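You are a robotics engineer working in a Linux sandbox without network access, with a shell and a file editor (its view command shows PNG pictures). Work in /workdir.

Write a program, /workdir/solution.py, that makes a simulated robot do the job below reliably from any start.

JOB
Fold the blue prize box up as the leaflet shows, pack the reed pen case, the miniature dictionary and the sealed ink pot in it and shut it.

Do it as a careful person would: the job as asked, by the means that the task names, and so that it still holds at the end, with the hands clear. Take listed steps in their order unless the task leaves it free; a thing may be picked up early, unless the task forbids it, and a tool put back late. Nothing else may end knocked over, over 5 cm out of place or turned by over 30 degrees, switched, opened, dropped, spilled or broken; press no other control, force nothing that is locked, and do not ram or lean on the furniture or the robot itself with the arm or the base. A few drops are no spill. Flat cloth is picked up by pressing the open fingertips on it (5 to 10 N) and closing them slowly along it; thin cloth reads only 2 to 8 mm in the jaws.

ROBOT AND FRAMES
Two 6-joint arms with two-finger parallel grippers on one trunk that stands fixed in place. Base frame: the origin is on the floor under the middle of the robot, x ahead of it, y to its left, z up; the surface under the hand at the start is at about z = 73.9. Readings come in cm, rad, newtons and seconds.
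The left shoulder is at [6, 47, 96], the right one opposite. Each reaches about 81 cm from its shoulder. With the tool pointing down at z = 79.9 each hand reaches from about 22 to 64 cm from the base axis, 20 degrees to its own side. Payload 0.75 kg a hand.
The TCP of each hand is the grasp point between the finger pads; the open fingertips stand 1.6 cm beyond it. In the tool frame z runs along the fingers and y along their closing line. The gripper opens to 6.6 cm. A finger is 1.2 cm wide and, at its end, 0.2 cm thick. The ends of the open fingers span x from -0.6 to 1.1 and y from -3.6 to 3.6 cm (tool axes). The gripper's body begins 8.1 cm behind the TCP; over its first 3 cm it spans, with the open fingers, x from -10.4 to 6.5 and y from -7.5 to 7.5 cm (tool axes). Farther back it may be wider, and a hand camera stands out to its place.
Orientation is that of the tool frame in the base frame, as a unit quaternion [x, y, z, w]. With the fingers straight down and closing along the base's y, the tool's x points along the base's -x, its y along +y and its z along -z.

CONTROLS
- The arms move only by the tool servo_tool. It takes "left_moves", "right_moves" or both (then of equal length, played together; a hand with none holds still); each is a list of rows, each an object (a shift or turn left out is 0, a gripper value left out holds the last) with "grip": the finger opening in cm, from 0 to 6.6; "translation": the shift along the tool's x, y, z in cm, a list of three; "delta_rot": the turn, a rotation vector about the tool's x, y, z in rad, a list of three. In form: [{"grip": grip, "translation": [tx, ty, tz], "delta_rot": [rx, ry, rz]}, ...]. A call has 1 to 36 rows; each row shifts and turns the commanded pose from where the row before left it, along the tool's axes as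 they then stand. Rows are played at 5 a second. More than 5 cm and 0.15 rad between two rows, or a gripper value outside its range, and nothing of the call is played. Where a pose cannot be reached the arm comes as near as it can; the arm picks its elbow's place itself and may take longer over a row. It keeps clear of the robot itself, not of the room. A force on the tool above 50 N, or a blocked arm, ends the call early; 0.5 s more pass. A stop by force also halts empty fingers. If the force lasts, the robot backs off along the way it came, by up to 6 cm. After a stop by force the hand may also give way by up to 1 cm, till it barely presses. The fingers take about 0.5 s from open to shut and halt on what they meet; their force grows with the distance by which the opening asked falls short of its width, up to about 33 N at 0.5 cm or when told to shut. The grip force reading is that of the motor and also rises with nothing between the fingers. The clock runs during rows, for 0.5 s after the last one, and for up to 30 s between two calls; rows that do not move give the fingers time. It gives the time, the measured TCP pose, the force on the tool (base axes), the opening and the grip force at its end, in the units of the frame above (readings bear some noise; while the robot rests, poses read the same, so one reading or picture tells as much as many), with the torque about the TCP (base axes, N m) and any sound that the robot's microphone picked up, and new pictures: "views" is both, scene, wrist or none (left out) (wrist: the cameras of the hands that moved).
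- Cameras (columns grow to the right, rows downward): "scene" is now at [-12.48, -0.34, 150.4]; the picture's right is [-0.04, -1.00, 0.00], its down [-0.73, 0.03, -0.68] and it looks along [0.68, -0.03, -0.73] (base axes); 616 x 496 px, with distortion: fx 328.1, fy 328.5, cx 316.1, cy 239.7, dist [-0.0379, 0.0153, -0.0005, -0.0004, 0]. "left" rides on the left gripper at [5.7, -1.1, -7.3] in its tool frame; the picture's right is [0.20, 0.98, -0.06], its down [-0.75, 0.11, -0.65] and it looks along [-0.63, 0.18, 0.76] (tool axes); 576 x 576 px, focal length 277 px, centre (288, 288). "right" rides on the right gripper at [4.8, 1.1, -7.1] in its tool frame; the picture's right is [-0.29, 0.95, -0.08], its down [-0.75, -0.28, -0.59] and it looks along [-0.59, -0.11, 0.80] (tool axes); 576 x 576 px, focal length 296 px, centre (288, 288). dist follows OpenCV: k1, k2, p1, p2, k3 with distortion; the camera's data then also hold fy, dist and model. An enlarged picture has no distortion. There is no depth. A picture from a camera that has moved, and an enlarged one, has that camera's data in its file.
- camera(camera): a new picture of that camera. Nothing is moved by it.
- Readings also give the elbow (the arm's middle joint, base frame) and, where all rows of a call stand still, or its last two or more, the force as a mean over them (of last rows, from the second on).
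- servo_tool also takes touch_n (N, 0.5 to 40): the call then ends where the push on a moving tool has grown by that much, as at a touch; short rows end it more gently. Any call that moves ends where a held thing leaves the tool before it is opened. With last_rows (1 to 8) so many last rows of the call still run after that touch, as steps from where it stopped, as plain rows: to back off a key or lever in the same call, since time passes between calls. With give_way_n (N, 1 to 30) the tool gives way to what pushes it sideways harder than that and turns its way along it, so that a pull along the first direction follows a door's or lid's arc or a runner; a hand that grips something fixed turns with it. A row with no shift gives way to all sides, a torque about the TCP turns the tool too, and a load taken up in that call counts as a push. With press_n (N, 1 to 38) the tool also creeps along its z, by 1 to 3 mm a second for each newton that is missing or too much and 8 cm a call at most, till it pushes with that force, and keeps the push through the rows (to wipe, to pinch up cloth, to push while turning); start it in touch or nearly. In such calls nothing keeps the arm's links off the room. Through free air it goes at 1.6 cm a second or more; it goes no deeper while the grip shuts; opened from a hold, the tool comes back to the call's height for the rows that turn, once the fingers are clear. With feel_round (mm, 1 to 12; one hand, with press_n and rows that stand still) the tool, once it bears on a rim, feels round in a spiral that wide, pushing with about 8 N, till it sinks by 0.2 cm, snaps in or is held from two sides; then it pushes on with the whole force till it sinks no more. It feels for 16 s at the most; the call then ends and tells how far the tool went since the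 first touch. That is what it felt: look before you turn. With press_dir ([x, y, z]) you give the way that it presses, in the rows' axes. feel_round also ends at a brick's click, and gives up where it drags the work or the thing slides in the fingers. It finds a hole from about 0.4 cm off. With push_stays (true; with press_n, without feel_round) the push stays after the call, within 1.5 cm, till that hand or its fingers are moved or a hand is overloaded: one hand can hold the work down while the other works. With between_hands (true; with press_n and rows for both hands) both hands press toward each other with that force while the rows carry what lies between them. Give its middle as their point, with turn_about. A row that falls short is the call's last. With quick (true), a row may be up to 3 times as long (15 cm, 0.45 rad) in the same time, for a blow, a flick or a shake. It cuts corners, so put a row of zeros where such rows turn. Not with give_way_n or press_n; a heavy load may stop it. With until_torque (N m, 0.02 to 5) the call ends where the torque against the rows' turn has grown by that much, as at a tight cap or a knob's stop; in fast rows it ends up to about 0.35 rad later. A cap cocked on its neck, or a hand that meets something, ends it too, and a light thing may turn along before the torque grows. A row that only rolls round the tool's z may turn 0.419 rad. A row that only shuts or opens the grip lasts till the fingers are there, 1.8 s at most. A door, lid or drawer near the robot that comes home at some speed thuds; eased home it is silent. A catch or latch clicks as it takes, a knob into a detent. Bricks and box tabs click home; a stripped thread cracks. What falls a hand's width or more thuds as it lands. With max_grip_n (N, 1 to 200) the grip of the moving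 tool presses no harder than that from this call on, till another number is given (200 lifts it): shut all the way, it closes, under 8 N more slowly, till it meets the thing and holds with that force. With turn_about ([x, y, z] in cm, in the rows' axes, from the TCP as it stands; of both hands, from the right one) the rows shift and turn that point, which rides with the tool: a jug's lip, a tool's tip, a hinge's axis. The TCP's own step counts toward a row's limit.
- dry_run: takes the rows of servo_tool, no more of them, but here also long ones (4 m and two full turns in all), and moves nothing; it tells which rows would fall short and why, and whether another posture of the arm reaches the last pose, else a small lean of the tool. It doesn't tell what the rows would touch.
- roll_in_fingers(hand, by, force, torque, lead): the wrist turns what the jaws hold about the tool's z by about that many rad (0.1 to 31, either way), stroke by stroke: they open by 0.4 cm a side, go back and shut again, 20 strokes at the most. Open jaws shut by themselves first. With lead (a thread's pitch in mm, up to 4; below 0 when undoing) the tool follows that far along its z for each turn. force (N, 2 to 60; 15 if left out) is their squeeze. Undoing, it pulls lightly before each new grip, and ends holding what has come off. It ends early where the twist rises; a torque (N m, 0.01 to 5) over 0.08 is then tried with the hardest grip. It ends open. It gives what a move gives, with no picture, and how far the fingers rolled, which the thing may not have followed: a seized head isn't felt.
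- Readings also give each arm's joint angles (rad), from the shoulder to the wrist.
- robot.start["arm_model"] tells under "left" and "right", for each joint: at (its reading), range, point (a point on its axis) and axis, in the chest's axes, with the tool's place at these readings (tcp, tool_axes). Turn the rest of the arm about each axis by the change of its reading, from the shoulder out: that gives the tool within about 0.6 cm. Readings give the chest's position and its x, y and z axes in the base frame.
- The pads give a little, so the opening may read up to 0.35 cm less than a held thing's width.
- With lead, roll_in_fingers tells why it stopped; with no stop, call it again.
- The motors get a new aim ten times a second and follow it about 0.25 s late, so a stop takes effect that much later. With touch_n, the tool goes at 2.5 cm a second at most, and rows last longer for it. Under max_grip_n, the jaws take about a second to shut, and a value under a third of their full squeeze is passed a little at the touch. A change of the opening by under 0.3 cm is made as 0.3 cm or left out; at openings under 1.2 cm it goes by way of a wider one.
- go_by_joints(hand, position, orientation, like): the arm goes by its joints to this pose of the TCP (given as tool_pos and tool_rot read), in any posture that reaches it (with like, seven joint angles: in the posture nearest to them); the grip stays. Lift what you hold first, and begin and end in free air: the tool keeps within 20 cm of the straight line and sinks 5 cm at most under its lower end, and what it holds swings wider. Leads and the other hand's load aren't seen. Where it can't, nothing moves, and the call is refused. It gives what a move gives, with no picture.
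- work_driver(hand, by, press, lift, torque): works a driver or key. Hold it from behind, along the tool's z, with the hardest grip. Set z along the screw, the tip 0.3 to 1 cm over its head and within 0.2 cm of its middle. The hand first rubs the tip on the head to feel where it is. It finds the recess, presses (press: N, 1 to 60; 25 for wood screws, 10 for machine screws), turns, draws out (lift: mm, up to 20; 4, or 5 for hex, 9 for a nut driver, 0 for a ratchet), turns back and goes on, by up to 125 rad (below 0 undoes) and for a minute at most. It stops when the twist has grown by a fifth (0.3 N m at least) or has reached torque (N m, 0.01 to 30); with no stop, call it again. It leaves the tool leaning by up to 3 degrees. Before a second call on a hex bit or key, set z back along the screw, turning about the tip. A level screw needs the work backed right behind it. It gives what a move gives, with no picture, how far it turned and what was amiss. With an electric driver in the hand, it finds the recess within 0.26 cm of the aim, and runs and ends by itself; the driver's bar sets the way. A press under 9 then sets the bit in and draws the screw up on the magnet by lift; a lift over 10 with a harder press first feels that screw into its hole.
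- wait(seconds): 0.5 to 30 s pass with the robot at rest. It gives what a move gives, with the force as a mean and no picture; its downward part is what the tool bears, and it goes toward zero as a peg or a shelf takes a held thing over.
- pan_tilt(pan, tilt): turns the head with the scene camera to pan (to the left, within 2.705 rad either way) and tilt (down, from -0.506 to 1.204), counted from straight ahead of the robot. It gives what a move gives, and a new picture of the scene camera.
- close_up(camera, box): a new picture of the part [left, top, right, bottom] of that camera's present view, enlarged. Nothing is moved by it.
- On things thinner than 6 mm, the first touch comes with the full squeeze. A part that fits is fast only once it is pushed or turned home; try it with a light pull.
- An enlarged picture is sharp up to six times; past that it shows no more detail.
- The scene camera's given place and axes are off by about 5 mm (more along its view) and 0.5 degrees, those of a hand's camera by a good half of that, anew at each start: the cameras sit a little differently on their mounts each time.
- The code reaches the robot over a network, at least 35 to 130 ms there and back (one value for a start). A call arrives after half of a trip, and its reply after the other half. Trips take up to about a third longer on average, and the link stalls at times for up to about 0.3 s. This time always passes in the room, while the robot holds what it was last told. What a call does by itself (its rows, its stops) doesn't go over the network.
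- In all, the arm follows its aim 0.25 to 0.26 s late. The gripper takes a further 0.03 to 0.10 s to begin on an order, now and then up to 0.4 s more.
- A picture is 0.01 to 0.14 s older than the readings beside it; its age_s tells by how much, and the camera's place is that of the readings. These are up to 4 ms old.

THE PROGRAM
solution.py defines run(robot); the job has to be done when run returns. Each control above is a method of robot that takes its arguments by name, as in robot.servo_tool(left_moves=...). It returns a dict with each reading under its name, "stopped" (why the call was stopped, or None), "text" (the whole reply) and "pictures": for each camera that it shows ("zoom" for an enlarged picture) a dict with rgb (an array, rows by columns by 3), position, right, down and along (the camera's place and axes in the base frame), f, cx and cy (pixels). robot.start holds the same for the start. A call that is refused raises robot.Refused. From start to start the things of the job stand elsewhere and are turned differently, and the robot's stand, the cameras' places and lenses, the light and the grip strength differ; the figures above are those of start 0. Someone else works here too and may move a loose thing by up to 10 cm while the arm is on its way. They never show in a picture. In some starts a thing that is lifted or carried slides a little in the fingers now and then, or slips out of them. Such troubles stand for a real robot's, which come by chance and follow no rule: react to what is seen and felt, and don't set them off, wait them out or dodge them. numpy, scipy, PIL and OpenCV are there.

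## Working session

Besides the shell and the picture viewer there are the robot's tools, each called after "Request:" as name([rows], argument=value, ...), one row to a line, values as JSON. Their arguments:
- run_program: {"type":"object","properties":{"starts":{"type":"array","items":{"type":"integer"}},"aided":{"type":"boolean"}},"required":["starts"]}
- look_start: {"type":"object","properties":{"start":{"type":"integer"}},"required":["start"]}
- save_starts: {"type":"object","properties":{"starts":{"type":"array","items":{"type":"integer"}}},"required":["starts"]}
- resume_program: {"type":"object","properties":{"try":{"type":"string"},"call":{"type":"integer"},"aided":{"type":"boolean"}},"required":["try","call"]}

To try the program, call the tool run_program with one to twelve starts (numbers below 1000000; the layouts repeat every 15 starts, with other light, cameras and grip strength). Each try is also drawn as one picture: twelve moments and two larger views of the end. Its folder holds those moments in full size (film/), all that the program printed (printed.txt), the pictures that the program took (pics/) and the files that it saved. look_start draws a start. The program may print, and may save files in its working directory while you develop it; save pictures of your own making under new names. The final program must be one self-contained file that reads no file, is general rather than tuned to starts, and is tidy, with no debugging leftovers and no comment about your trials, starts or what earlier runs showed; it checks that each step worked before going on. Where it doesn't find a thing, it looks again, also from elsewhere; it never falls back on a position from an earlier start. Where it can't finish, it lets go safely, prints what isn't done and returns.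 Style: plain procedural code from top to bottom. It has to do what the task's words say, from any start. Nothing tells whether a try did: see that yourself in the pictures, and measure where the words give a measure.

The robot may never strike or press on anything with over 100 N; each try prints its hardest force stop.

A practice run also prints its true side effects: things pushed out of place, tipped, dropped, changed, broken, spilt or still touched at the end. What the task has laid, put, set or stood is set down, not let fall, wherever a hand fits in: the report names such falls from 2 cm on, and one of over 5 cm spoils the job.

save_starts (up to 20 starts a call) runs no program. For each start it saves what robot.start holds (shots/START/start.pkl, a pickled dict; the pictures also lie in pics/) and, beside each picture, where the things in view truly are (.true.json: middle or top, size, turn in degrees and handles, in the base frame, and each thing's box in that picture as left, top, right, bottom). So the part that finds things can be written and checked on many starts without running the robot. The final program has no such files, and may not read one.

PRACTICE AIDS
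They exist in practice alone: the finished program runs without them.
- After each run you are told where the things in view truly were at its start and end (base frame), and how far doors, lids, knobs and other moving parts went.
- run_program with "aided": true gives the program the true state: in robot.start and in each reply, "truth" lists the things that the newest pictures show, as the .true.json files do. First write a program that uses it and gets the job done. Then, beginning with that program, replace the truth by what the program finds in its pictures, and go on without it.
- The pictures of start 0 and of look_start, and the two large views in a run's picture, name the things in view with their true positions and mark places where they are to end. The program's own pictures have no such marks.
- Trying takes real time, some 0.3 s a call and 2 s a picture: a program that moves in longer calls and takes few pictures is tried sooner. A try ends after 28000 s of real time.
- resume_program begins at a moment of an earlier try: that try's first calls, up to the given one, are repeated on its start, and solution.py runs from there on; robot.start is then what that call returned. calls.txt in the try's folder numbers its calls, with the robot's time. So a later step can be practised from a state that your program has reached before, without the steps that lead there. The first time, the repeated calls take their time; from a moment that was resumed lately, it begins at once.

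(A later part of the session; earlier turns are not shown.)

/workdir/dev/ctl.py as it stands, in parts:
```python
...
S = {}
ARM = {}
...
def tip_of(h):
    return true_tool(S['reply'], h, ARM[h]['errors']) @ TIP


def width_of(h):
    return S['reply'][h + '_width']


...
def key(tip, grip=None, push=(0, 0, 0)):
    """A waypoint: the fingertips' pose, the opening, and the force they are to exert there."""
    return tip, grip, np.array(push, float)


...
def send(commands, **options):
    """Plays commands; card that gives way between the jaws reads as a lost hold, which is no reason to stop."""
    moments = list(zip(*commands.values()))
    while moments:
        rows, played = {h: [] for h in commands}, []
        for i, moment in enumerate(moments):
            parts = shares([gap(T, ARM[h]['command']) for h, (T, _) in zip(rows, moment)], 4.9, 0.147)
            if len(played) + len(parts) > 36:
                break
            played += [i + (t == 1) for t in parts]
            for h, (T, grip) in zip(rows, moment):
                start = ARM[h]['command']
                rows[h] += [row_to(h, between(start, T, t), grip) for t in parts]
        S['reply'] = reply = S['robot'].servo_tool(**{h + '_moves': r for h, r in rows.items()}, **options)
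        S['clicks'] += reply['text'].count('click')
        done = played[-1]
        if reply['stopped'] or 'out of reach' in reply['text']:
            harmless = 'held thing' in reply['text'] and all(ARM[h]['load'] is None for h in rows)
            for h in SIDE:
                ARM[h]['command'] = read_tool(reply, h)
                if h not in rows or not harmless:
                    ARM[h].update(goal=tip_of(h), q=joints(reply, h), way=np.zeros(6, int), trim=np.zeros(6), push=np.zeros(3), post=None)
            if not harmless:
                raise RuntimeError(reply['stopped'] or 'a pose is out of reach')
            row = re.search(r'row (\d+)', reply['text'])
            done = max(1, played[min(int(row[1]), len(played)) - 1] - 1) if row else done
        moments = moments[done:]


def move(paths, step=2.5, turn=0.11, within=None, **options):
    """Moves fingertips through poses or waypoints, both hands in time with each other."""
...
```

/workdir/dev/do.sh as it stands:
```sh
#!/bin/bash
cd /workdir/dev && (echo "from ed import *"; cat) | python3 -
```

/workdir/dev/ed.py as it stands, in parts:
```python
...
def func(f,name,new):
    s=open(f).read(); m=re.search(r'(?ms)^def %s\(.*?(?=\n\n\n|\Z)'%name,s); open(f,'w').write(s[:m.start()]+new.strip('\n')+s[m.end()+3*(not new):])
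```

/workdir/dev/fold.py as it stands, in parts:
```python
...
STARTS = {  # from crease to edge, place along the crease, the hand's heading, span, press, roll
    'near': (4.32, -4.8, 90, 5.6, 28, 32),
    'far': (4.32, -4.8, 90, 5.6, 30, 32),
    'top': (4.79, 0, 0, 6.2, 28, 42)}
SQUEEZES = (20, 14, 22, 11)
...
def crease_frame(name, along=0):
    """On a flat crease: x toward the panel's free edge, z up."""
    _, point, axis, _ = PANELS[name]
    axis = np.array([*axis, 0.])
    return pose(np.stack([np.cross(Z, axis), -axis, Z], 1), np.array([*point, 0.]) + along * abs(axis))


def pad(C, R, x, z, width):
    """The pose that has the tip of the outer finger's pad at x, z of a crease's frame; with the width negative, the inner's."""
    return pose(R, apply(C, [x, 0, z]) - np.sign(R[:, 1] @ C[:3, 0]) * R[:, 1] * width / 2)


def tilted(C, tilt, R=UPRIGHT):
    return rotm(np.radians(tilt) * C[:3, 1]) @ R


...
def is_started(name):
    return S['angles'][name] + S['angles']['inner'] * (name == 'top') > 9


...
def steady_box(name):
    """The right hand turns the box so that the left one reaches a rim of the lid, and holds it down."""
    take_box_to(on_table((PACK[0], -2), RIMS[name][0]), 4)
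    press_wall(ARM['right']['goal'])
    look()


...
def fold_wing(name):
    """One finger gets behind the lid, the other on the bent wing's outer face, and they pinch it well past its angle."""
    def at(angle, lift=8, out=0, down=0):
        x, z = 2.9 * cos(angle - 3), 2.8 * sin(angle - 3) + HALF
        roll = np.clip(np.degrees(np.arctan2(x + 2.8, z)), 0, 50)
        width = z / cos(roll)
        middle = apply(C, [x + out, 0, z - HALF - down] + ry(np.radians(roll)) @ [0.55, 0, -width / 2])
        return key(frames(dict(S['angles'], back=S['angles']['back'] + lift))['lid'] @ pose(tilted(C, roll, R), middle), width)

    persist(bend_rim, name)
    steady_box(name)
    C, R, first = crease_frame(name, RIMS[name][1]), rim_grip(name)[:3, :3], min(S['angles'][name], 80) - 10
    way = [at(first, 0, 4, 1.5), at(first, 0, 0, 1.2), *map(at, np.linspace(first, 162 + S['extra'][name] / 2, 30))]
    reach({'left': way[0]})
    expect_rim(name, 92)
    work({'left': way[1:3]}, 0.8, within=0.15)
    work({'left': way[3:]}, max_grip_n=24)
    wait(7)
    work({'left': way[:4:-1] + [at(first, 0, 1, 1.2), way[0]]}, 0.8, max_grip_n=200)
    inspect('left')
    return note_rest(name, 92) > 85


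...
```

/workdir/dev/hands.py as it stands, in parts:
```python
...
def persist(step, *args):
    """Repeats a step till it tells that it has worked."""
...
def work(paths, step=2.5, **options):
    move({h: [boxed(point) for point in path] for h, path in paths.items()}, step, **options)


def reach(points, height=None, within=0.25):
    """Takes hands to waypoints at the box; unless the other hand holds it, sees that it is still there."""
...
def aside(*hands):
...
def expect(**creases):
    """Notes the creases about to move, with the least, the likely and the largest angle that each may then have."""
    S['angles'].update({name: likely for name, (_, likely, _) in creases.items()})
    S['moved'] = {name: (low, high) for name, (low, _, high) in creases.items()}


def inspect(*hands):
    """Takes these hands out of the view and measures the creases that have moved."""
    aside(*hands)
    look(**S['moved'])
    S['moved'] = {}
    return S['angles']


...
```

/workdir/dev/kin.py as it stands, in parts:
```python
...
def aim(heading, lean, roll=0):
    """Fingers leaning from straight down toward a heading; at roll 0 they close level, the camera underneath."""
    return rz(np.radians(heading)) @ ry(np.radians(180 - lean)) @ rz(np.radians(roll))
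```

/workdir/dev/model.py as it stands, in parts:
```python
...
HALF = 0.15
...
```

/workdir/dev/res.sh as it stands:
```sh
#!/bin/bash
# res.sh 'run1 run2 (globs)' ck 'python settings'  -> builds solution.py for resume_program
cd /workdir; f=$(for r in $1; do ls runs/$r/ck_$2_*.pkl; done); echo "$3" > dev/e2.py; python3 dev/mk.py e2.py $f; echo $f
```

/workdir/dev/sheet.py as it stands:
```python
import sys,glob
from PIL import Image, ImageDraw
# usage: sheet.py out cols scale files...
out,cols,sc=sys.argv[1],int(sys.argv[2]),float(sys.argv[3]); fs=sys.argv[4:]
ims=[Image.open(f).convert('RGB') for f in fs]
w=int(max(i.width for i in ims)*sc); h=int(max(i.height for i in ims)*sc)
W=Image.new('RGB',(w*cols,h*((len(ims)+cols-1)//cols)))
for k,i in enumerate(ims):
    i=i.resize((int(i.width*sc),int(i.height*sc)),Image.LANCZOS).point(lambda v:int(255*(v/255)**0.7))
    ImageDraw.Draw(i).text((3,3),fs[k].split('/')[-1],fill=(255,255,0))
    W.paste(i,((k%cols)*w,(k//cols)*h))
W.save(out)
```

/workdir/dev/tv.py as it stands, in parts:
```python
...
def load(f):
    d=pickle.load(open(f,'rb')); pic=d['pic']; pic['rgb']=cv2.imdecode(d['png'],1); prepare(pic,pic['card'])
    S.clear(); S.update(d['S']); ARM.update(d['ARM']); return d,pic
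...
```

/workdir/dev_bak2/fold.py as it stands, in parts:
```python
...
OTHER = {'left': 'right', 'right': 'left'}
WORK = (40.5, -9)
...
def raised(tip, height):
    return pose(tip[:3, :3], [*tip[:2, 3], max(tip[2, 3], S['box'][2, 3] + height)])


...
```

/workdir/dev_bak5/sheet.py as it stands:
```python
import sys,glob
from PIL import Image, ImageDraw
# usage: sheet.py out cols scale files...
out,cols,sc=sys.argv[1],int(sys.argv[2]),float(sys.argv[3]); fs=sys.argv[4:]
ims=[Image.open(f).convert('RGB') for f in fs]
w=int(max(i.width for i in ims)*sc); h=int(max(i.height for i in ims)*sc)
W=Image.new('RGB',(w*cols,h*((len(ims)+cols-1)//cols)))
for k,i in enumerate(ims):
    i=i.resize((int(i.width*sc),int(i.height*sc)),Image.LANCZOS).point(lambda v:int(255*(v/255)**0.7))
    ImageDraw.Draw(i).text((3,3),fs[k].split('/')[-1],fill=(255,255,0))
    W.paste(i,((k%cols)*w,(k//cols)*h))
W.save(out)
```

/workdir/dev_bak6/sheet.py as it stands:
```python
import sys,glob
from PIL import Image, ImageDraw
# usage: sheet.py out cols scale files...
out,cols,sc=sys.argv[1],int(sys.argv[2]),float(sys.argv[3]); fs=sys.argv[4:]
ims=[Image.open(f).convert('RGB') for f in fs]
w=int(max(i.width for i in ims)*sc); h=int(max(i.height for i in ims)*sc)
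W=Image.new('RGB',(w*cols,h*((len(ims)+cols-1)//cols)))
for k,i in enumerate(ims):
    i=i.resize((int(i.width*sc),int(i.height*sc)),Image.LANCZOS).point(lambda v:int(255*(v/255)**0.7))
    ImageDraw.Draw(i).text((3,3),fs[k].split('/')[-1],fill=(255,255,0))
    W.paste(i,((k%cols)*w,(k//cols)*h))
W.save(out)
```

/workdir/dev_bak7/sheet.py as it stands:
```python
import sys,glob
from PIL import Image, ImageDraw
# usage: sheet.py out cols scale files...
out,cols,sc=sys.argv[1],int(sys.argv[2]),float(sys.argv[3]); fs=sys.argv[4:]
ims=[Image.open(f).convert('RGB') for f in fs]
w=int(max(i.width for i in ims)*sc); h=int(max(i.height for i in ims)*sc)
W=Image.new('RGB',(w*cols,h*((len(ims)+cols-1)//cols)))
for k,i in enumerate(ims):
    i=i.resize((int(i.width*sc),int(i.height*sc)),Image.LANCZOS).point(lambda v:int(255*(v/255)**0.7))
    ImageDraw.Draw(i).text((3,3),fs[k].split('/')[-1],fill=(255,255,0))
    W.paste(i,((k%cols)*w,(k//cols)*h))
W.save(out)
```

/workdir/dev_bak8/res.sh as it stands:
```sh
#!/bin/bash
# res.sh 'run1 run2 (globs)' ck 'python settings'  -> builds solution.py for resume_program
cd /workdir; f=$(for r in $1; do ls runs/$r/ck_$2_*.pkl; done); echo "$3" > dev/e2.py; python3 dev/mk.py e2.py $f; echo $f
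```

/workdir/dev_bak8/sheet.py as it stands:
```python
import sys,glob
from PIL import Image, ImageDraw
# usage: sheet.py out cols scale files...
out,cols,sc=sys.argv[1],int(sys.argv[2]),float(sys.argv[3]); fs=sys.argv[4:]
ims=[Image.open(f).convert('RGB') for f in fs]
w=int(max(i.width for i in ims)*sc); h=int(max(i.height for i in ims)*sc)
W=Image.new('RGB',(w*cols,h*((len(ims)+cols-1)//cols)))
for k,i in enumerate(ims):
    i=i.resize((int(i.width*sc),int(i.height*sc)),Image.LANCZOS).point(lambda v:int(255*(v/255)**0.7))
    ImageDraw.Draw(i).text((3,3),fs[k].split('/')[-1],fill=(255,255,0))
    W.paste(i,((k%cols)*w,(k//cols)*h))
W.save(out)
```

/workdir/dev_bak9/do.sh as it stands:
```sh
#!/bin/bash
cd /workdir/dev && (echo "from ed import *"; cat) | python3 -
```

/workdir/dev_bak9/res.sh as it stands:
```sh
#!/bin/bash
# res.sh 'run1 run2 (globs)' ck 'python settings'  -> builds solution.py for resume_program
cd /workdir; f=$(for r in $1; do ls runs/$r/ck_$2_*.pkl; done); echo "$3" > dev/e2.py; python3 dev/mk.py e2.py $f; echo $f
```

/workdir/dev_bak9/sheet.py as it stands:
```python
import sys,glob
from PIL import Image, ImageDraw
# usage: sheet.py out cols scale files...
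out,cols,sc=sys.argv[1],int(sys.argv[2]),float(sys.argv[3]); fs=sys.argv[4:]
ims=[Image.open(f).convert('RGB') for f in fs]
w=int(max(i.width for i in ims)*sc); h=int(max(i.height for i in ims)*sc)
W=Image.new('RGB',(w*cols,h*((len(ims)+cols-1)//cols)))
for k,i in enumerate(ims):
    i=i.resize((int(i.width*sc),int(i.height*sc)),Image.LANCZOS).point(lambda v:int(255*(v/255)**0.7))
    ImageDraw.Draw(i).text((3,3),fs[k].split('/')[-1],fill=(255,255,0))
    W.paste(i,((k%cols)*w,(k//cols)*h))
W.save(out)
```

```bash
cd /workdir; dev/do.sh <<'E'
func('fold.py','start_fold','''
def start_fold(name):
    """One fingertip presses on the card behind the crease, the other squeezes the edge, and the hand rolls.

    On slippery card the first slides on till the crease's groove catches it; there it bears a harder squeeze."""
    if is_started(name):
        return True
    h, (length, along, heading, span, press, roll) = 'right', STARTS[name]
    C, slid = crease_frame(name, along), 0

    def at(tilt, z, grip, force, out=0):
        return key(pad(C, tilted(C, tilt, aim(heading, 0)), length - span - 0.1 + out + slid / 2, z, 0.2 - span + slid), grip, -force * Z)

    persist(slide_box, WORK, 1.7 if along else 3)
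    aside(OTHER[h])
    reach({h: at(6, 1.5, 6.6, 0, 0.5 * span - 2.6)}, within=0.15)
    expect(**{name: (0, 19, 38)})
    landing = [at(6, z, 6.6, force, 0.5 * span - 2.6) for z, force in ((0.85, 0), (0.5, 2))]
    work({h: landing + [at(6, 0.45, span, force) for force in (2, 2, 2, 10, 20, press)]}, 0.3)
    for tilt in range(5, -2, -1):
        work({h: [at(tilt, max(0.1 * tilt - 0.15, HALF), span, press)]})
        inner_tip_bears = (S['box'] @ C)[:3, 1] @ S['reply'][h + '_ft_torque'] > -0.05
        if inner_tip_bears and tilt < 5:
            break
    S['tries'][name] += 1
    squeeze = SQUEEZES[(S['tries'][name] - 1) % len(SQUEEZES)]
    work({h: [at(tilt - less, HALF, 3, press) for less in (0, 0, 0.5, 1, 1.5, 2)]}, max_grip_n=squeeze)
    tilt -= 2
    for last, limit, relief in ((-10, 22, 0), (-16, 16, 1), (-23, 13, 3), (-roll, 10, 5)):
        if width_of(h) < 3.4:
            break
        caught, slid, press = width_of(h) < 4.2, max(span - 0.2 - width_of(h), 0), press - relief
        work({h: [at(a, 0.2, 3, press) for a in range(last, tilt, 3)][::-1]}, max_grip_n=25 if caught else min(squeeze, limit))
        tilt = last
    move({h: [key(tip_of(h), 3, -press * k * Z) for k in (0.7, 0.4)] + [key(tip_of(h), width_of(h) + 0.4)] * 2})
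    move({h: [raised(tip_of(h), 4)]}, 0.7, max_grip_n=200)
    inspect(h)
    return is_started(name)
''')
E
dev/res.sh 113_start95 08 "D.update(rec=True,held=True,maxfail=9,trace=lambda n:n in(9,10,17))"
```

```text
runs/113_start95/ck_08_79.pkl
```

Request:
resume_program(try="113_start95", call=79, aided=true)

```text
start 95: the program ran to its end; ended at 945 s after 396 calls; force stops 0; side effects: prize front is still touched; prize inner is still touched; picture: runs/116_start95/film.png
truly, at the start (base frame, cm): blue prize box middle [46.7, -11.1, 74.7], turned 5.0 degrees; reed pen case middle [50.6, 27.3, 75.7], turned -39.0 degrees; blue prize box inside top [46.7, -10.9, 74.9], turned 5.0 degrees; miniature dictionary middle [51.7, -36.5, 75.8], turned -123.0 degrees; sealed ink pot middle [39.5, -40.1, 76.2], turned -124.0 degrees; blue prize box inner wall middle [47.9, -24.8, 74.7], turned to 0.0 degrees (shut 90.0, open 0.0); blue prize box left front ear middle [36.7, -21.1, 74.7], turned to -0.0 degrees (shut 90.0, open 0.0); blue prize box wall top middle [47.7, -22.3, 74.7], turned to -0.0 degrees (shut 90.0, open 0.0); blue prize box front wall middle [47.5, -19.9, 74.7], turned to -0.0 degrees (shut 90.0, open 0.0); blue prize box left lid wing middle [35.3, 5.4, 74.7], turned to 0.0 degrees (shut 90.0, open 0.0); blue prize box left side middle [35.9, -12.1, 74.7], turned to 0.0 degrees (shut 90.0, open 0.0); blue prize box left back ear middle [35.1, -3.3, 74.7], turned to 0.0 degrees (shut 90.0, open 0.0); blue prize box right front ear middle [58.3, -19.1, 74.7], turned to -0.0 degrees (shut 90.0, open 0.0); blue prize box lid middle [45.1, 6.0, 74.7], turned to -0.0 degrees (shut 90.0, open 0.0); blue prize box back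 wall middle [45.9, -2.3, 74.7], turned to -0.0 degrees (shut 90.0, open 0.0); blue prize box right side middle [57.4, -10.1, 74.7], turned to 0.0 degrees (shut 90.0, open 0.0)
truly, at the end (base frame, cm): blue prize box middle [38.8, -1.2, 74.7], turned 14.0 degrees; reed pen case middle [50.5, 27.1, 75.7], turned -37.0 degrees; blue prize box inside top [38.7, -1.0, 74.9], turned 14.0 degrees; miniature dictionary middle [51.7, -36.5, 75.8], turned -123.0 degrees; sealed ink pot middle [39.5, -40.1, 76.2], turned -124.0 degrees; blue prize box inner wall middle [40.3, -7.0, 77.0], turned to 94.6 degrees (shut 90.0, open 0.0); blue prize box front wall middle [40.4, -7.6, 76.9], turned to 90.0 degrees (shut 90.0, open 0.0); blue prize box wall top middle [40.3, -7.3, 79.1], turned to 86.0 degrees (shut 90.0, open 0.0); blue prize box right side middle [47.2, 1.0, 76.9], turned to 89.1 degrees (shut 90.0, open 0.0); blue prize box lid flap middle [33.7, 18.8, 86.6], turned to -0.9 degrees (shut 90.0, open 0.0); blue prize box right back ear middle [43.2, 6.7, 76.9], turned to 86.2 degrees (shut 90.0, open 0.0); blue prize box left side middle [30.4, -3.3, 76.9], turned to 89.1 degrees (shut 90.0, open 0.0); blue prize box lid middle [35.1, 13.0, 81.5], turned to -0.2 degrees (shut 90.0, open 0.0); blue prize box back wall middle [36.7, 6.9, 76.1], turned to 40.5 degrees (shut 90.0, open 0.0); blue prize box left back ear middle [31.1, 3.6, 76.9], turned to 85.3 degrees (shut 90.0, open 0.0); blue prize box left lid wing middle [25.6, 10.8, 81.7], turned to 0.1 degrees (shut 90.0, open 0.0)
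truly, parts that move: blue prize box inner wall turns from 90 (shut) to 0 (open) degrees: 0 at the start, 0 to 125.4 on the way, 94.6 at the end; blue prize box left front ear turns from 90 (shut) to 0 (open) degrees: -0 at the start, -1.4 to 145.9 on the way, 89.6 at the end; blue prize box wall top turns from 90 (shut) to 0 (open) degrees: -0 at the start, -1.4 to 90 on the way, 86 at the end; blue prize box front wall turns from 90 (shut) to 0 (open) degrees: -0 at the start, -0.5 to 94.4 on the way, 90 at the end; blue prize box left lid wing turns from 90 (shut) to 0 (open) degrees: 0 at the start, 0 to 0.1 on the way, 0.1 at the end; blue prize box left side turns from 90 (shut) to 0 (open) degrees: 0 at the start, 0 to 134.9 on the way, 89.1 at the end; blue prize box left back ear turns from 90 (shut) to 0 (open) degrees: 0 at the start, -1.4 to 145 on the way, 85.3 at the end; blue prize box right front ear turns from 90 (shut) to 0 (open) degrees: -0 at the start, -8 to 149.8 on the way, 89.6 at the end
failed start_fold near 96
failed start_fold near 112
failed start_fold far 171
failed start_fold top 290
failed fold_wing far_wing 396
fold wing far wing: the box is not to be made out
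failed fold_wing far_wing 443
failed fold_wing far_wing 459
failed fold_wing far_wing 474
```

```bash
cd /workdir; cat dev/sm.py; python3 dev/sm.py 116 | cut -c1-330 | head -40; dev/res.sh 113_start94 18 "D.update(rec=True,held=True,maxfail=1,steps=1,chunk={19:2})"
```

```text
import sys,re,glob
# sm.py RUN[_startN] first last : compact log, one line per attempt
a,b=(int(v) for v in (sys.argv[2:4] or (1,99)))
for d in sorted(glob.glob('/workdir/runs/%s*'%sys.argv[1])):
    print('#####',d.split('/')[-1]); out=[]; n=0
    for l in open(d+'/log.txt'):
        l=re.sub(r'EST *$','',re.sub(r'(top|inner) 90/\d+\?? ?','',l.strip())).strip()
        if l.startswith('=='):
            n=int(l.split()[1]); l=re.sub(r' t\d+ real \d+','',l[3:]); out.append([n,re.sub(' +',' ',l)]); continue
        m=re.match(r'look #(\d+!*) d(\S+) s(\S+) \((.*?)\)(.*)',l)
        if m:
            l=' '.join(v for v in ['!'*m[1].count('!'),'d'+m[2] if float(m[2])>.35 else '','s'+m[3] if float(m[3])<.6 else '',m[5].strip()] if v)
        l=re.sub(r'(held|failed) #\d+ (.*?) *\[.*',r'(\2)',l)
        l=re.sub(r'THING (\w+) .* -> ',r'\1->',l)
        l=re.sub(r'see #\d+ (\w)\w+ (\w+) (\[.*?\]).*?(err.*|$)',r'\1\3\4',l)
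        if re.match(r'\w\[\d+\]err \[ ?-?0\.[0-3]? +-?0\.[0-3]? ?\] -?[0-4]$',l): l=''
        m=re.match(r'insist \w+ goal \[(.*?)\] at \[(.*?)\] push \[(.*?)\] F (\[.*?\])',l)
        if m:
            g,t,p=([float(v) for v in m[i].split()] for i in (1,2,3)); l='ins e(%s) p%.0f'%(' '.join('%.1f'%(y-x) for x,y in zip(g,t)),sum(v*v for v in p)**.5)
        l=re.sub(r'\(the readings.*|the force on the tool passed its limit at|; the commanded.*','',l)
        if l and not l.startswith('ERROR') or 'stopped' not in l and l: out[-1].append(re.sub(' +',' ',l))
    for o in out:
        if a<=o[0]<=b and len(o)>2: print(' | '.join(o[1:]))
##### 116_start95
9 start_fold near #79 | #80 right goal [-10.16 -4.8 8. ] at [-9.68 -4.98 8.13] push [0. 0. 0.] F [-3.4, -5.2, 2.1] w 6.57 0.1 | #82 right goal [-10.16 -4.8 1.22] at [-9.78 -4.9 1.33] push [0. 0. 0.] F [1.6, 1.0, 2.7] w 6.57 0.1 | #83 right goal [-10.16 -4.8 1.22] at [-9.9 -4.82 1.22] push [0. 0. 0.] F [1.0, 0.8, 1.9] w 6.57 0.1 
9 start_fold near #96 | #97 right goal [-10.16 -4.8 8. ] at [-10.2 -4.79 7.96] push [0. 0. 0.] F [-3.4, -5.4, 1.0] w 6.57 0.1 | #99 right goal [-10.16 -4.8 1.22] at [-10.38 -4.85 1.17] push [0. 0. 0.] F [1.4, 0.9, 2.0] w 6.57 0.2 | #100 right goal [-10.16 -4.8 1.22] at [-10.07 -4.74 1.12] push [0. 0. 0.] F [-3.4, -4.6, 2.3] w 6.
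9 start_fold near #112 | #113 right goal [ -0. -15.67 8. ] at [ 0.07 -15.57 8.13] push [0. 0. 0.] F [-6.1, -4.1, -0.1] w 1.77 0.1 | #113 left goal [ 0. 26.69 8. ] at [-0.44 26.48 7.93] push [0. 0. 0.] F [-5.4, 4.7, 0.3] w 1.83 0.1 | #115 right goal [ 0. -15.67 1.51] at [ 0.04 -15.4 1.79] push [0. 0. 0.] F [2.4, 1.7, 2.9] w 1.77 
10 start_fold far #140 | #141 right goal [ 0. -15.67 8. ] at [ -0.08 -15.46 7.92] push [0. 0. 0.] F [-5.7, -3.3, 0.9] w 1.83 0.1 | #141 left goal [-0. 26.69 8. ] at [-0.28 26.49 7.96] push [0. 0. 0.] F [-6.7, 4.8, 0.6] w 1.83 0.1 | #143 right goal [ -0. -15.67 1.51] at [ -0.12 -15.65 1.73] push [0. 0. 0.] F [1.6, 1.7, 2.4] w 1.8
10 start_fold far #171 | #172 right goal [10.16 -4.8 8. ] at [10.21 -4.76 7.64] push [0. 0. 0.] F [-9.7, -8.6, -0.5] w 6.6 0.0 | far=6 | #174 right goal [10.16 -4.8 1.22] at [10.25 -4.92 0.97] push [0. 0. 0.] F [2.6, 1.7, 1.6] w 6.6 0.0 | #175 right goal [10.16 -4.8 1.22] at [10.07 -4.98 0.96] push [0. 0. 0.] F [11.8, 8.4, -3.3]
11 fold_wall near #193 | far=17 near=14 | CHECK 202 {'right slab': -0.8} | CHECK 203 {'hands': -0.2} | ins e(-0.0 0.1 0.1) p6 | (near=135) | d1.0 near=80
12 fold_wall far #210 | ins e(0.1 -0.2 0.0) p10 | (far=138 far_be=-8 far_fe=-8) | d0.7 far=82 far_be=-1 EST far_fe -1/-8? far_be -12/-1
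13 fold_ear near_fe #220 | EST far_be -12/-1 | (near=90 near_fe=146) | near=80 near_fe=86 EST far_be -12/-1
14 fold_ear far_fe #230 | EST far_fe -1/-8? far_be -12/-1 | (far=86 far_fe=150) | far=81 far_fe=88 EST far_be -12/-1
15 fold_ear near_be #240 | (near=90 near_be=145) | near=80 near_be=86
16 fold_ear far_be #259 | (far=84 far_be=146) | far=82 EST far_be 86/146?
17 raise_front #270 | #271 right goal [ 0. -12.94 8. ] at [ 0.03 -13.12 7.98] push [0. 0. 0.] F [-6.4, -4.2, 0.6] w 6.57 0.1 | #273 right goal [ -0. -12.94 1.19] at [ -0.17 -13.14 1.33] push [0. 0. 0.] F [1.0, 0.5, 1.5] w 6.57 0.1 | #274 right goal [ -0. -12.94 1.19] at [ -0.18 -13.14 0.83] push [0. 0. 0.] F [-5.1, -3.5, 3.0] w 
18 roll_front #332 | [341 611s] heard: click, click | (far=89 far_fe=90 front=91 inner=90 near=89 near_fe=90 top=90) | d0.4
19 raise_back #348 | (back=88 inner=92 lid=8 top=88) | back=44 lid=1
20 bend_rim far_wing #366 | (back=41 far_wing=126 flap=-4) | back=43 flap=-1 lid=-1 EST far_wing 74/126?
21 fold_wing far_wing #380 | (far_wing=92 lid=1) | d0.6 EST far_wing 75/92? | FAILED fold_wing far_wing
21 fold_wing far_wing #396 | d0.5 | () | ERROR fold_wing far_wing the box is not to be made out | right goal [ 4.3 -6.08 2.8 ] at [ 3.67 -6.5 1.21] push [ 0. 0. -12.] F [1.6, 2.2, 7.6] w 0.87 15.3 | let_go widths 4.05 0.87 | d0.5 back=33 far_wing=74 lid=-2 top=86
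21 fold_wing far_wing #420 | inner=94 | CHECK 429 {'left low': -3.5} | (far_wing=76) | CHECK 441 {'left low': -3.5} | d0.8 back=41 | FAILED fold_wing far_wing
21 fold_wing far_wing #443 | d0.6 | (far_wing=93 lid=0) | d0.6 back=32 EST far_wing 74/93? | FAILED fold_wing far_wing
21 fold_wing far_wing #459 | d0.6 | CHECK 463 {'left low': -3.5} | (far_wing=77) | CHECK 472 {'left low': -3.5} | d0.6 back=40 EST far_wing 74/77? | FAILED fold_wing far_wing | ()
runs/113_start94/ck_18_263.pkl
```

Request:
resume_program(try="113_start94", call=263, aided=true)

```text
start 94: the program ran to its end; ended at 566 s after 46 calls; force stops 0; side effects: prize front is still touched; prize inner is still touched; picture: runs/117_start94/film.png
truly, at the start (base frame, cm): blue prize box middle [43.6, -11.6, 74.1], turned 26.0 degrees; reed pen case middle [57.6, 34.8, 75.0], turned 16.0 degrees; blue prize box inside top [43.5, -11.5, 74.2], turned 26.0 degrees; miniature dictionary middle [52.2, -32.3, 75.3], turned -94.0 degrees; sealed ink pot middle [42.1, -37.6, 75.4], turned -116.0 degrees; blue prize box lid flap middle [32.7, 10.8, 74.1], turned to 0.0 degrees (shut 90.0, open 0.0); blue prize box lid middle [36.2, 3.8, 74.1], turned to -0.0 degrees (shut 90.0, open 0.0); blue prize box right lid wing middle [44.9, 8.3, 74.1], turned to 0.0 degrees (shut 90.0, open 0.0); blue prize box left lid wing middle [27.2, -0.2, 74.1], turned to 0.0 degrees (shut 90.0, open 0.0); blue prize box back wall middle [39.8, -3.7, 74.1], turned to -0.0 degrees (shut 90.0, open 0.0); blue prize box left front ear middle [37.8, -24.5, 74.1], turned to -0.0 degrees (shut 90.0, open 0.0); blue prize box right back ear middle [49.5, 0.9, 74.1], turned to 0.0 degrees (shut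 90.0, open 0.0); blue prize box inner wall middle [49.6, -24.0, 74.1], turned to 0.0 degrees (shut 90.0, open 0.0); blue prize box left back ear middle [30.1, -8.5, 74.1], turned to 0.0 degrees (shut 90.0, open 0.0); blue prize box wall top middle [48.5, -21.8, 74.1], turned to -0.0 degrees (shut 90.0, open 0.0); blue prize box front wall middle [47.4, -19.6, 74.1], turned to -0.0 degrees (shut 90.0, open 0.0)
truly, at the end (base frame, cm): blue prize box middle [39.8, -5.5, 74.1], turned -1.0 degrees; reed pen case middle [57.6, 34.8, 75.0], turned 16.0 degrees; blue prize box inside top [39.8, -5.3, 74.3], turned -1.0 degrees; miniature dictionary middle [52.5, -36.7, 75.3], turned -90.0 degrees; sealed ink pot middle [42.1, -37.6, 75.4], turned -116.0 degrees; blue prize box wall top middle [39.7, -11.8, 78.4], turned to 86.2 degrees (shut 90.0, open 0.0); blue prize box inner wall middle [39.7, -11.5, 76.3], turned to 94.4 degrees (shut 90.0, open 0.0); blue prize box front wall middle [39.7, -12.2, 76.2], turned to 89.4 degrees (shut 90.0, open 0.0); blue prize box right side middle [48.5, -5.6, 76.3], turned to 89.0 degrees (shut 90.0, open 0.0); blue prize box lid flap middle [40.1, 13.9, 87.4], turned to -0.2 degrees (shut 90.0, open 0.0); blue prize box right back ear middle [46.2, 0.9, 76.3], turned to 87.2 degrees (shut 90.0, open 0.0); blue prize box left side middle [31.1, -5.3, 76.3], turned to 89.0 degrees (shut 90.0, open 0.0); blue prize box back wall middle [39.9, 2.7, 75.7], turned to 45.4 degrees (shut 90.0, open 0.0); blue prize box lid middle [40.0, 8.5, 81.7], turned to 0.7 degrees (shut 90.0, open 0.0); blue prize box left lid wing middle [30.2, 8.8, 81.9], turned to 0.0 degrees (shut 90.0, open 0.0); blue prize box left back ear middle [33.7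, 1.1, 76.3], turned to 86.3 degrees (shut 90.0, open 0.0)
truly, parts that move: blue prize box lid flap turns from 90 (shut) to 0 (open) degrees: 0 at the start, -0.2 to 0 on the way, -0.2 at the end; blue prize box lid turns from 90 (shut) to 0 (open) degrees: -0 at the start, -0.1 to 9.8 on the way, 0.7 at the end; blue prize box right lid wing turns from 90 (shut) to 0 (open) degrees: 0 at the start, 0 to 0 on the way, 0 at the end; blue prize box left lid wing turns from 90 (shut) to 0 (open) degrees: 0 at the start, 0 to 0 on the way, 0 at the end; blue prize box back wall turns from 90 (shut) to 0 (open) degrees: -0 at the start, -0.5 to 89.9 on the way, 45.4 at the end; blue prize box left front ear turns from 90 (shut) to 0 (open) degrees: -0 at the start, -25.1 to 148 on the way, 89.5 at the end; blue prize box right back ear turns from 90 (shut) to 0 (open) degrees: 0 at the start, -24.6 to 147.7 on the way, 87.2 at the end; blue prize box inner wall turns from 90 (shut) to 0 (open) degrees: 0 at the start, 0 to 123.5 on the way, 94.4 at the end
```

```bash
cd /workdir; cut -c1-170 runs/117_start94/log.txt
```

```text
== 19 raise_back  #263 t511 real 429
   look #265 d0.0 s0.84 (39.6 -8.0 0.6) far=89 far_be=87 far_fe=90 front=89 inner=93 near=89 near_be=86 near_fe=90 top=86  
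    right goal [ 4.   -6.32  2.8 ] at [ 3.91 -6.31  2.64] push [0. 0. 0.] F [1.8, 0.8, 2.2] w 3.5 0.0
   row 1/1 #267  [39.9, -8.2] 1.0 
   look #268 d0.0 s0.83 (39.6 -8.0 0.6)   
    right goal [ 4.   -6.32  2.8 ] at [ 3.88 -6.36  2.49] push [0. 0. 0.] F [1.7, 2.7, 3.6] w 0.86 22.5
   row 2/5 #270 inner=95 [39.9, -8.1] 1.0 
    right goal [ 4.   -6.32  2.8 ] at [ 3.88 -6.35  2.49] push [0. 0. 0.] F [2.8, 1.6, 4.5] w 0.86 22.8
   row 4/5 #272  [39.9, -8.1] 1.0 
    right goal [ 4.   -6.32  2.8 ] at [ 3.88 -6.34  2.49] push [0. 0. 0.] F [1.7, 3.3, 3.5] w 0.86 22.3
   row 5/5 #274  [39.9, -8.1] 1.0 
    left goal [-1.5  16.12  9.1 ] at [-1.76 16.    9.24] push [0. 0. 0.] F [-4.2, 2.7, 3.6] w 6.6 0.1
   row 1/1 #280  [39.8, -6.2] 0.0 19
    left goal [-1.5  15.07 10.17] at [-1.87 15.06  9.86] push [0. 0. 0.] F [-1.0, 1.3, -6.6] w 6.6 0.2
   row 2/12 #283 back=23 inner=93 lid=9 top=88 [39.8, -5.3] -1.0 4
    left goal [-1.5  13.07 11.9 ] at [-1.85 13.24 11.64] push [0. 0. 0.] F [-1.1, 2.6, -4.9] w 6.6 0.2
   row 4/12 #285 back=36 [39.8, -5.3] -1.0 4
    left goal [-1.5  10.73 13.21] at [-1.79 10.88 13.03] push [0. 0. 0.] F [-1.3, 2.3, -4.0] w 6.6 0.0
   row 6/12 #287 back=49 [39.8, -5.3] -1.0 4
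    left goal [-1.5   8.15 14.02] at [-1.74  8.25 13.95] push [0. 0. 0.] F [-6.7, 5.7, 1.3] w 6.6 0.1
   row 8/12 #289 back=63 [39.8, -5.3] -1.0 4
    left goal [-1.5   5.42 14.31] at [-1.67  5.67 14.2 ] push [0. 0. 0.] F [-6.3, 6.7, -0.6] w 6.6 0.1
   row 10/12 #291 back=75 [39.8, -5.4] -1.0 4
    left goal [-1.5   2.67 14.04] at [-1.61  2.93 13.86] push [0. 0. 0.] F [-7.3, 8.2, -1.2] w 6.6 0.1
   row 12/12 #293 back=89 [39.8, -5.4] -1.0 4
   held #295  [39.8, -5.4] -1.0 3
    left goal [-1.5   4.05 14.24] at [-1.37  4.08 14.03] push [0. 0. 0.] F [6.2, -5.9, -2.2] w 6.6 0.1
   row 2/11 #297 back=86 lid=6 [39.8, -5.4] -1.0 2
    left goal [-1.5   6.8  14.23] at [-1.36  6.86 14.15] push [0. 0. 0.] F [5.6, -5.9, -2.8] w 6.6 0.1
   row 4/11 #299 back=74 [39.8, -5.4] -1.0 2
    left goal [-1.5   9.46 13.68] at [-1.42  9.45 13.72] push [0. 0. 0.] F [6.7, -5.7, -4.1] w 6.6 0.1
   row 6/11 #301 back=64 lid=3 [39.8, -5.4] -1.0 2
    left goal [-1.5  11.94 12.61] at [-1.49 11.79 12.96] push [0. 0. 0.] F [0.5, -1.4, 1.0] w 6.6 0.0
   row 8/11 #303 back=54 [39.8, -5.4] -1.0 2
    left goal [-1.5  14.12 11.08] at [-1.51 13.96 11.5 ] push [0. 0. 0.] F [0.8, -0.4, 2.4] w 6.6 0.1
   row 10/11 #305 back=45 lid=1 [39.8, -5.4] -1.0 1
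    left goal [-1.5  22.85 15.97] at [-1.57 22.67 16.11] push [0. 0. 0.] F [5.4, -1.8, -3.9] w 6.6 0.0
   row 11/11 #307  [39.8, -5.4] -1.0 1
   look #309 d0.4 s0.81 (39.6 -5.2 -1.1)   
```

```bash
cd /workdir; sed -n '/== 20/,/#420/p' runs/116_start95/log.txt | cut -c1-170; ls runs/116_start95/pics | tail -32 | tr '\n' ' '; awk '$2>470 && $2<600' runs/112_start94/calls.txt | sed 's/servo_tool/s/; s/ s / /' | tr '\n' ';'; ls runs/112_start94/pics | tail -25 | tr '\n' ' '
```

```text
== 20 bend_rim far_wing #366 t678 real 477
   look #369 d0.1 s0.87 (39.5 -1.9 13.9)   
   held #377 back=41 far_wing=126 flap=-4 [38.8, -1.1] 14.0 
   look #380 d0.1 s0.92 (39.4 -1.8 13.8) back=43 flap=-1 lid=-1  EST far_wing 74/126?
== 21 fold_wing far_wing #380 t716 real 526
   look #383 d0.1 s0.90 (39.6 -1.9 14.0)   
   held #393 far_wing=92 lid=1 [38.3, -2.0] 21.0 
   look #396 d0.6 s0.90 (39.3 -2.2 15.9)   EST far_wing 75/92?
   FAILED fold_wing far_wing
== 21 fold_wing far_wing #396 t756 real 578
   look #399 d0.5 s0.92 (39.7 -1.9 11.8)   
   held #409  [38.4, -2.0] 19.0 
   ERROR fold_wing far_wing the box is not to be made out
    right goal [ 4.3  -6.08  2.8 ] at [ 3.67 -6.5   1.21] push [  0.   0. -12.] F [1.6, 2.2, 7.6] w 0.87 15.3
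   let_go widths 4.05 0.87
   look #420 d0.5 s0.86 (39.5 -2.2 12.9) back=33 far_wing=74 lid=-2 top=86  
464_zoom.json 464_zoom.png 465_zoom.json 465_zoom.png 466_zoom.json 466_zoom.png 470_zoom.json 470_zoom.png 472_zoom.json 472_zoom.png 475_zoom.json 475_zoom.png 479_zoom.json 479_zoom.png 491_zoom.json 491_zoom.png 495_zoom.json 495_zoom.png 498_zoom.json 498_zoom.png 508_zoom.json 508_zoom.png 511_zoom.json 511_zoom.png 514_zoom.json 514_zoom.png 524_zoom.json 524_zoom.png 527_zoom.json 527_zoom.png 528_zoom.json 528_zoom.png 256 474.2 s;257 481.8 wait;258 483.4 s;259 488.2 s;260 488.2 close_up;261 492.3 s;262 496.9 s;263 500.7 s;264 503.0 s;265 505.8 s;266 510.1 s;267 510.9 s;268 511.7 s;269 512.5 s;270 514.8 s;271 518.6 s;272 522.0 s;273 523.8 s;274 531.4 wait;275 532.8 s;276 535.0 s;277 541.8 s;278 541.9 close_up;279 545.5 s;280 545.5 close_up;281 546.9 s;282 546.9 close_up;283 548.7 s;284 550.5 s;285 553.5 s;286 558.0 s;287 558.8 s;288 562.4 s;289 566.0 s;290 571.2 s;291 578.8 wait;292 582.3 s;293 586.9 s;294 587.0 close_up;295 589.3 s;296 592.2 s;297 596.6 s;292_zoom.png 302_zoom.json 302_zoom.png 322_zoom.json 322_zoom.png 324_zoom.json 324_zoom.png 326_zoom.json 326_zoom.png 339_zoom.json 339_zoom.png 350_zoom.json 350_zoom.png 361_zoom.json 361_zoom.png 373_zoom.json 373_zoom.png 386_zoom.json 386_zoom.png 398_zoom.json 398_zoom.png 409_zoom.json 409_zoom.png 420_zoom.json 420_zoom.png 
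```

```bash
cd /workdir; cat > solution.py <<'E'
def run(robot):
    r=robot.close_up(camera='scene',box=[170,170,400,310])
    print([(t['name'][15:],t.get('now'),t.get('tilt')) for t in r['truth']], r.get('right_width'))
    robot.camera(camera='left'); robot.camera(camera='right')
E
python3 - <<'E'
import json,glob
for f in sorted(glob.glob('/workdir/runs/116_start95/pics/*.json')):
    j=json.load(open(f)); 
    if f.endswith('464_zoom.json'): print(j.keys())
E
awk '$2>716 && $2<760' runs/116_start95/calls.txt | sed 's/servo_tool/s/; s/ s / /' | tr '\n' ';'; ls runs/116_start95/pics/*.png | wc -l; grep -c "close_up\|camera" runs/116_start95/calls.txt;  awk '$1>=393' runs/116_start95/calls.txt | grep -c close_up
```

```text
dict_keys(['position', 'right', 'down', 'along', 'f', 'cx', 'cy', 'age_s'])
380 716.1 close_up;381 718.5 s;382 719.8 s;383 719.9 close_up;384 724.1 s;385 724.8 s;386 725.6 s;387 728.2 s;388 728.9 s;389 729.7 s;390 730.5 s;391 736.9 s;392 744.4 wait;393 744.5 close_up;394 752.3 s;395 756.3 s;396 756.3 close_up;397 758.7 s;90
131
22
```

Request:
resume_program(try="112_start94", call=289, aided=true)

```text
start 94: the program ran to its end; ended at 566 s after 3 calls; force stops 0; side effects: prize front is still touched; prize inner is still touched; prize lid is still touched; picture: runs/118_start94/film.png
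truly, at the start (base frame, cm): blue prize box middle [43.6, -11.6, 74.1], turned 26.0 degrees; reed pen case middle [57.6, 34.8, 75.0], turned 16.0 degrees; blue prize box inside top [43.5, -11.5, 74.2], turned 26.0 degrees; miniature dictionary middle [52.2, -32.3, 75.3], turned -94.0 degrees; sealed ink pot middle [42.1, -37.6, 75.4], turned -116.0 degrees; blue prize box lid flap middle [32.7, 10.8, 74.1], turned to 0.0 degrees (shut 90.0, open 0.0); blue prize box lid middle [36.2, 3.8, 74.1], turned to -0.0 degrees (shut 90.0, open 0.0); blue prize box right lid wing middle [44.9, 8.3, 74.1], turned to 0.0 degrees (shut 90.0, open 0.0); blue prize box left lid wing middle [27.2, -0.2, 74.1], turned to 0.0 degrees (shut 90.0, open 0.0); blue prize box back wall middle [39.8, -3.7, 74.1], turned to -0.0 degrees (shut 90.0, open 0.0); blue prize box left front ear middle [37.8, -24.5, 74.1], turned to -0.0 degrees (shut 90.0, open 0.0); blue prize box right back ear middle [49.5, 0.9, 74.1], turned to 0.0 degrees (shut 90.0, open 0.0); blue prize box inner wall middle [49.6, -24.0, 74.1], turned to 0.0 degrees (shut 90.0, open 0.0); blue prize box left back ear middle [30.1, -8.5, 74.1], turned to 0.0 degrees (shut 90.0, open 0.0); blue prize box wall top middle [48.5, -21.8, 74.1], turned to -0.0 degrees (shut 90.0, open 0.0); blue prize box front wall middle [47.4, -19.6, 74.1], turned to -0.0 degrees (shut 90.0, open 0.0)
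truly, at the end (base frame, cm): blue prize box middle [39.6, -5.4, 74.7], turned -1.0 degrees; reed pen case middle [57.6, 34.8, 75.0], turned 16.0 degrees; blue prize box inside top [39.6, -5.2, 74.8], turned -1.0 degrees; miniature dictionary middle [52.3, -36.7, 75.3], turned -90.0 degrees; sealed ink pot middle [42.1, -37.6, 75.4], turned -116.0 degrees; blue prize box right front ear middle [45.5, -11.9, 76.3], turned to 90.0 degrees (shut 90.0, open 0.0); blue prize box wall top middle [39.6, -12.0, 78.4], turned to 89.2 degrees (shut 90.0, open 0.0); blue prize box lid middle [39.8, 10.7, 79.7], turned to 11.2 degrees (shut 90.0, open 0.0); blue prize box inner wall middle [39.6, -11.5, 76.3], turned to 91.4 degrees (shut 90.0, open 0.0); blue prize box front wall middle [39.5, -12.2, 76.3], turned to 90.6 degrees (shut 90.0, open 0.0); blue prize box lid flap middle [39.9, 17.5, 83.7], turned to 0.0 degrees (shut 90.0, open 0.0); blue prize box right side middle [48.3, -5.6, 76.8], turned to 89.1 degrees (shut 90.0, open 0.0); blue prize box left lid wing middle [30.0, 11.0, 79.9], turned to 0.0 degrees (shut 90.0, open 0.0); blue prize box back wall middle [39.7, 3.3, 75.9], turned to 13.9 degrees (shut 90.0, open 0.0); blue prize box right lid wing middle [49.6, 10.8, 79.8], turned to 0.0 degrees (shut 90.0, open 0.0); blue prize box right back ear middle [45.9, 0.8, 77.4], turned to 86.1 degrees (shut 90.0, open 0.0)
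truly, parts that move: blue prize box lid flap turns from 90 (shut) to 0 (open) degrees: 0 at the start, 0 to 0 on the way, 0 at the end; blue prize box lid turns from 90 (shut) to 0 (open) degrees: -0 at the start, -0.1 to 11.3 on the way, 11.2 at the end; blue prize box right lid wing turns from 90 (shut) to 0 (open) degrees: 0 at the start, 0 to 0 on the way, 0 at the end; blue prize box left lid wing turns from 90 (shut) to 0 (open) degrees: 0 at the start, 0 to 0 on the way, 0 at the end; blue prize box back wall turns from 90 (shut) to 0 (open) degrees: -0 at the start, -0.6 to 13.9 on the way, 13.9 at the end; blue prize box left front ear turns from 90 (shut) to 0 (open) degrees: -0 at the start, -26.6 to 149.3 on the way, 90 at the end; blue prize box right back ear turns from 90 (shut) to 0 (open) degrees: 0 at the start, -18.5 to 146.1 on the way, 86.1 at the end; blue prize box inner wall turns from 90 (shut) to 0 (open) degrees: 0 at the start, 0 to 124.1 on the way, 91.4 at the end
[('', None, 5), ('', None, 0), ('inside', None, None), ('onary', None, 0), ('', None, 0), ('right front ear', 90.0, None), ('wall top', 89.2, None), ('lid', 11.3, None), ('inner wall', 91.4, None), ('front wall', 90.6, None), ('lid flap', 0.0, None), ('right side', 89.1, None), ('left lid wing', 0.0, None), ('left front ear', 90.0, None), ('back wall', 13.9, None), ('right lid wing', 0.0, None)] None
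```

```bash
cd /workdir; python3 dev/sheet.py /tmp/a.png 3 0.75 $(ls runs/116_start95/pics/*.png | tail -24 | head -6)
```

```text
(no output)
```

View /tmp/a.png

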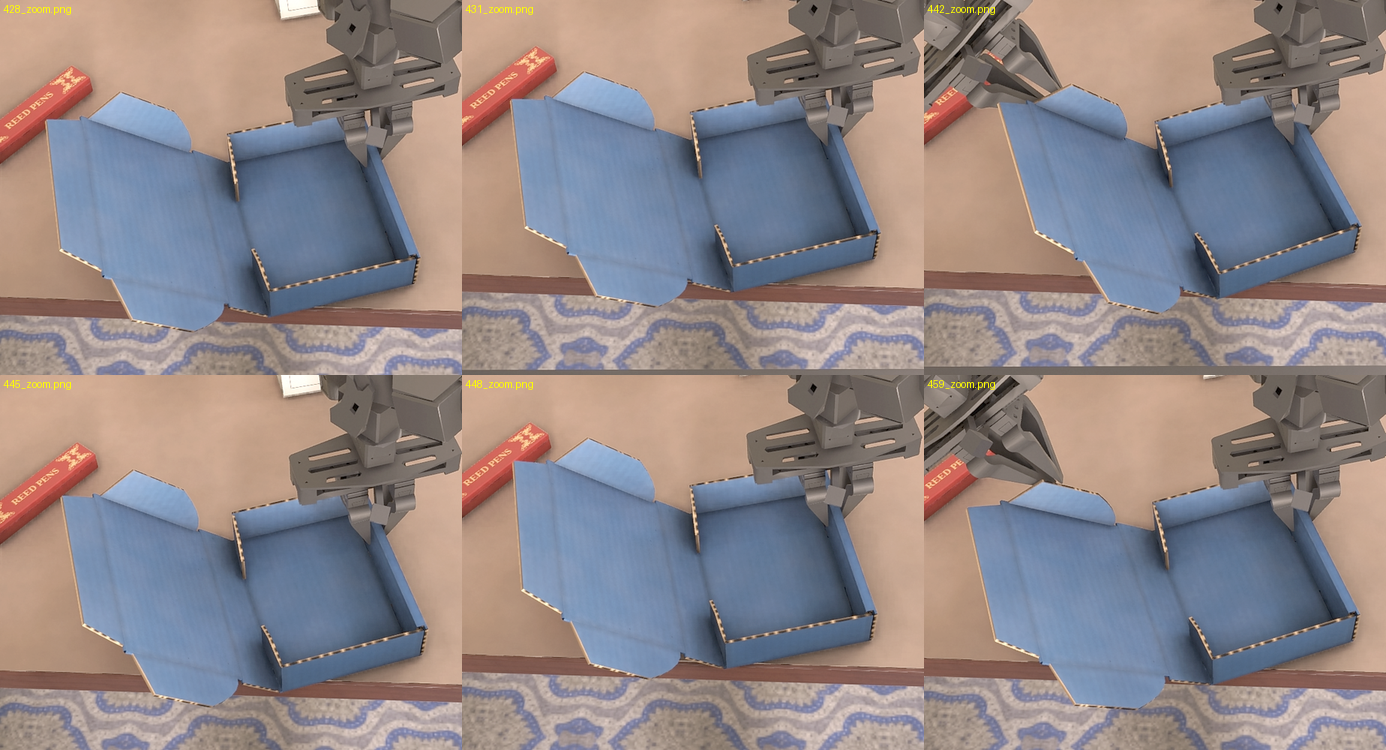

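```bash
cd /workdir
dev/do.sh <<'E'
sub('fold.py',"""    persist(bend_rim, name)
    steady_box(name)
""","""    persist(bend_rim, name)
    move({'right': [key(ARM['right']['goal'], 0)] * 3}, max_grip_n=200)
    steady_box(name)
""")
E
dev/res.sh 116_start95 20 "D.update(rec=True,held=True,maxfail=1,steps=1,chunk={21:5})"
```

```text
runs/116_start95/ck_20_380.pkl
```

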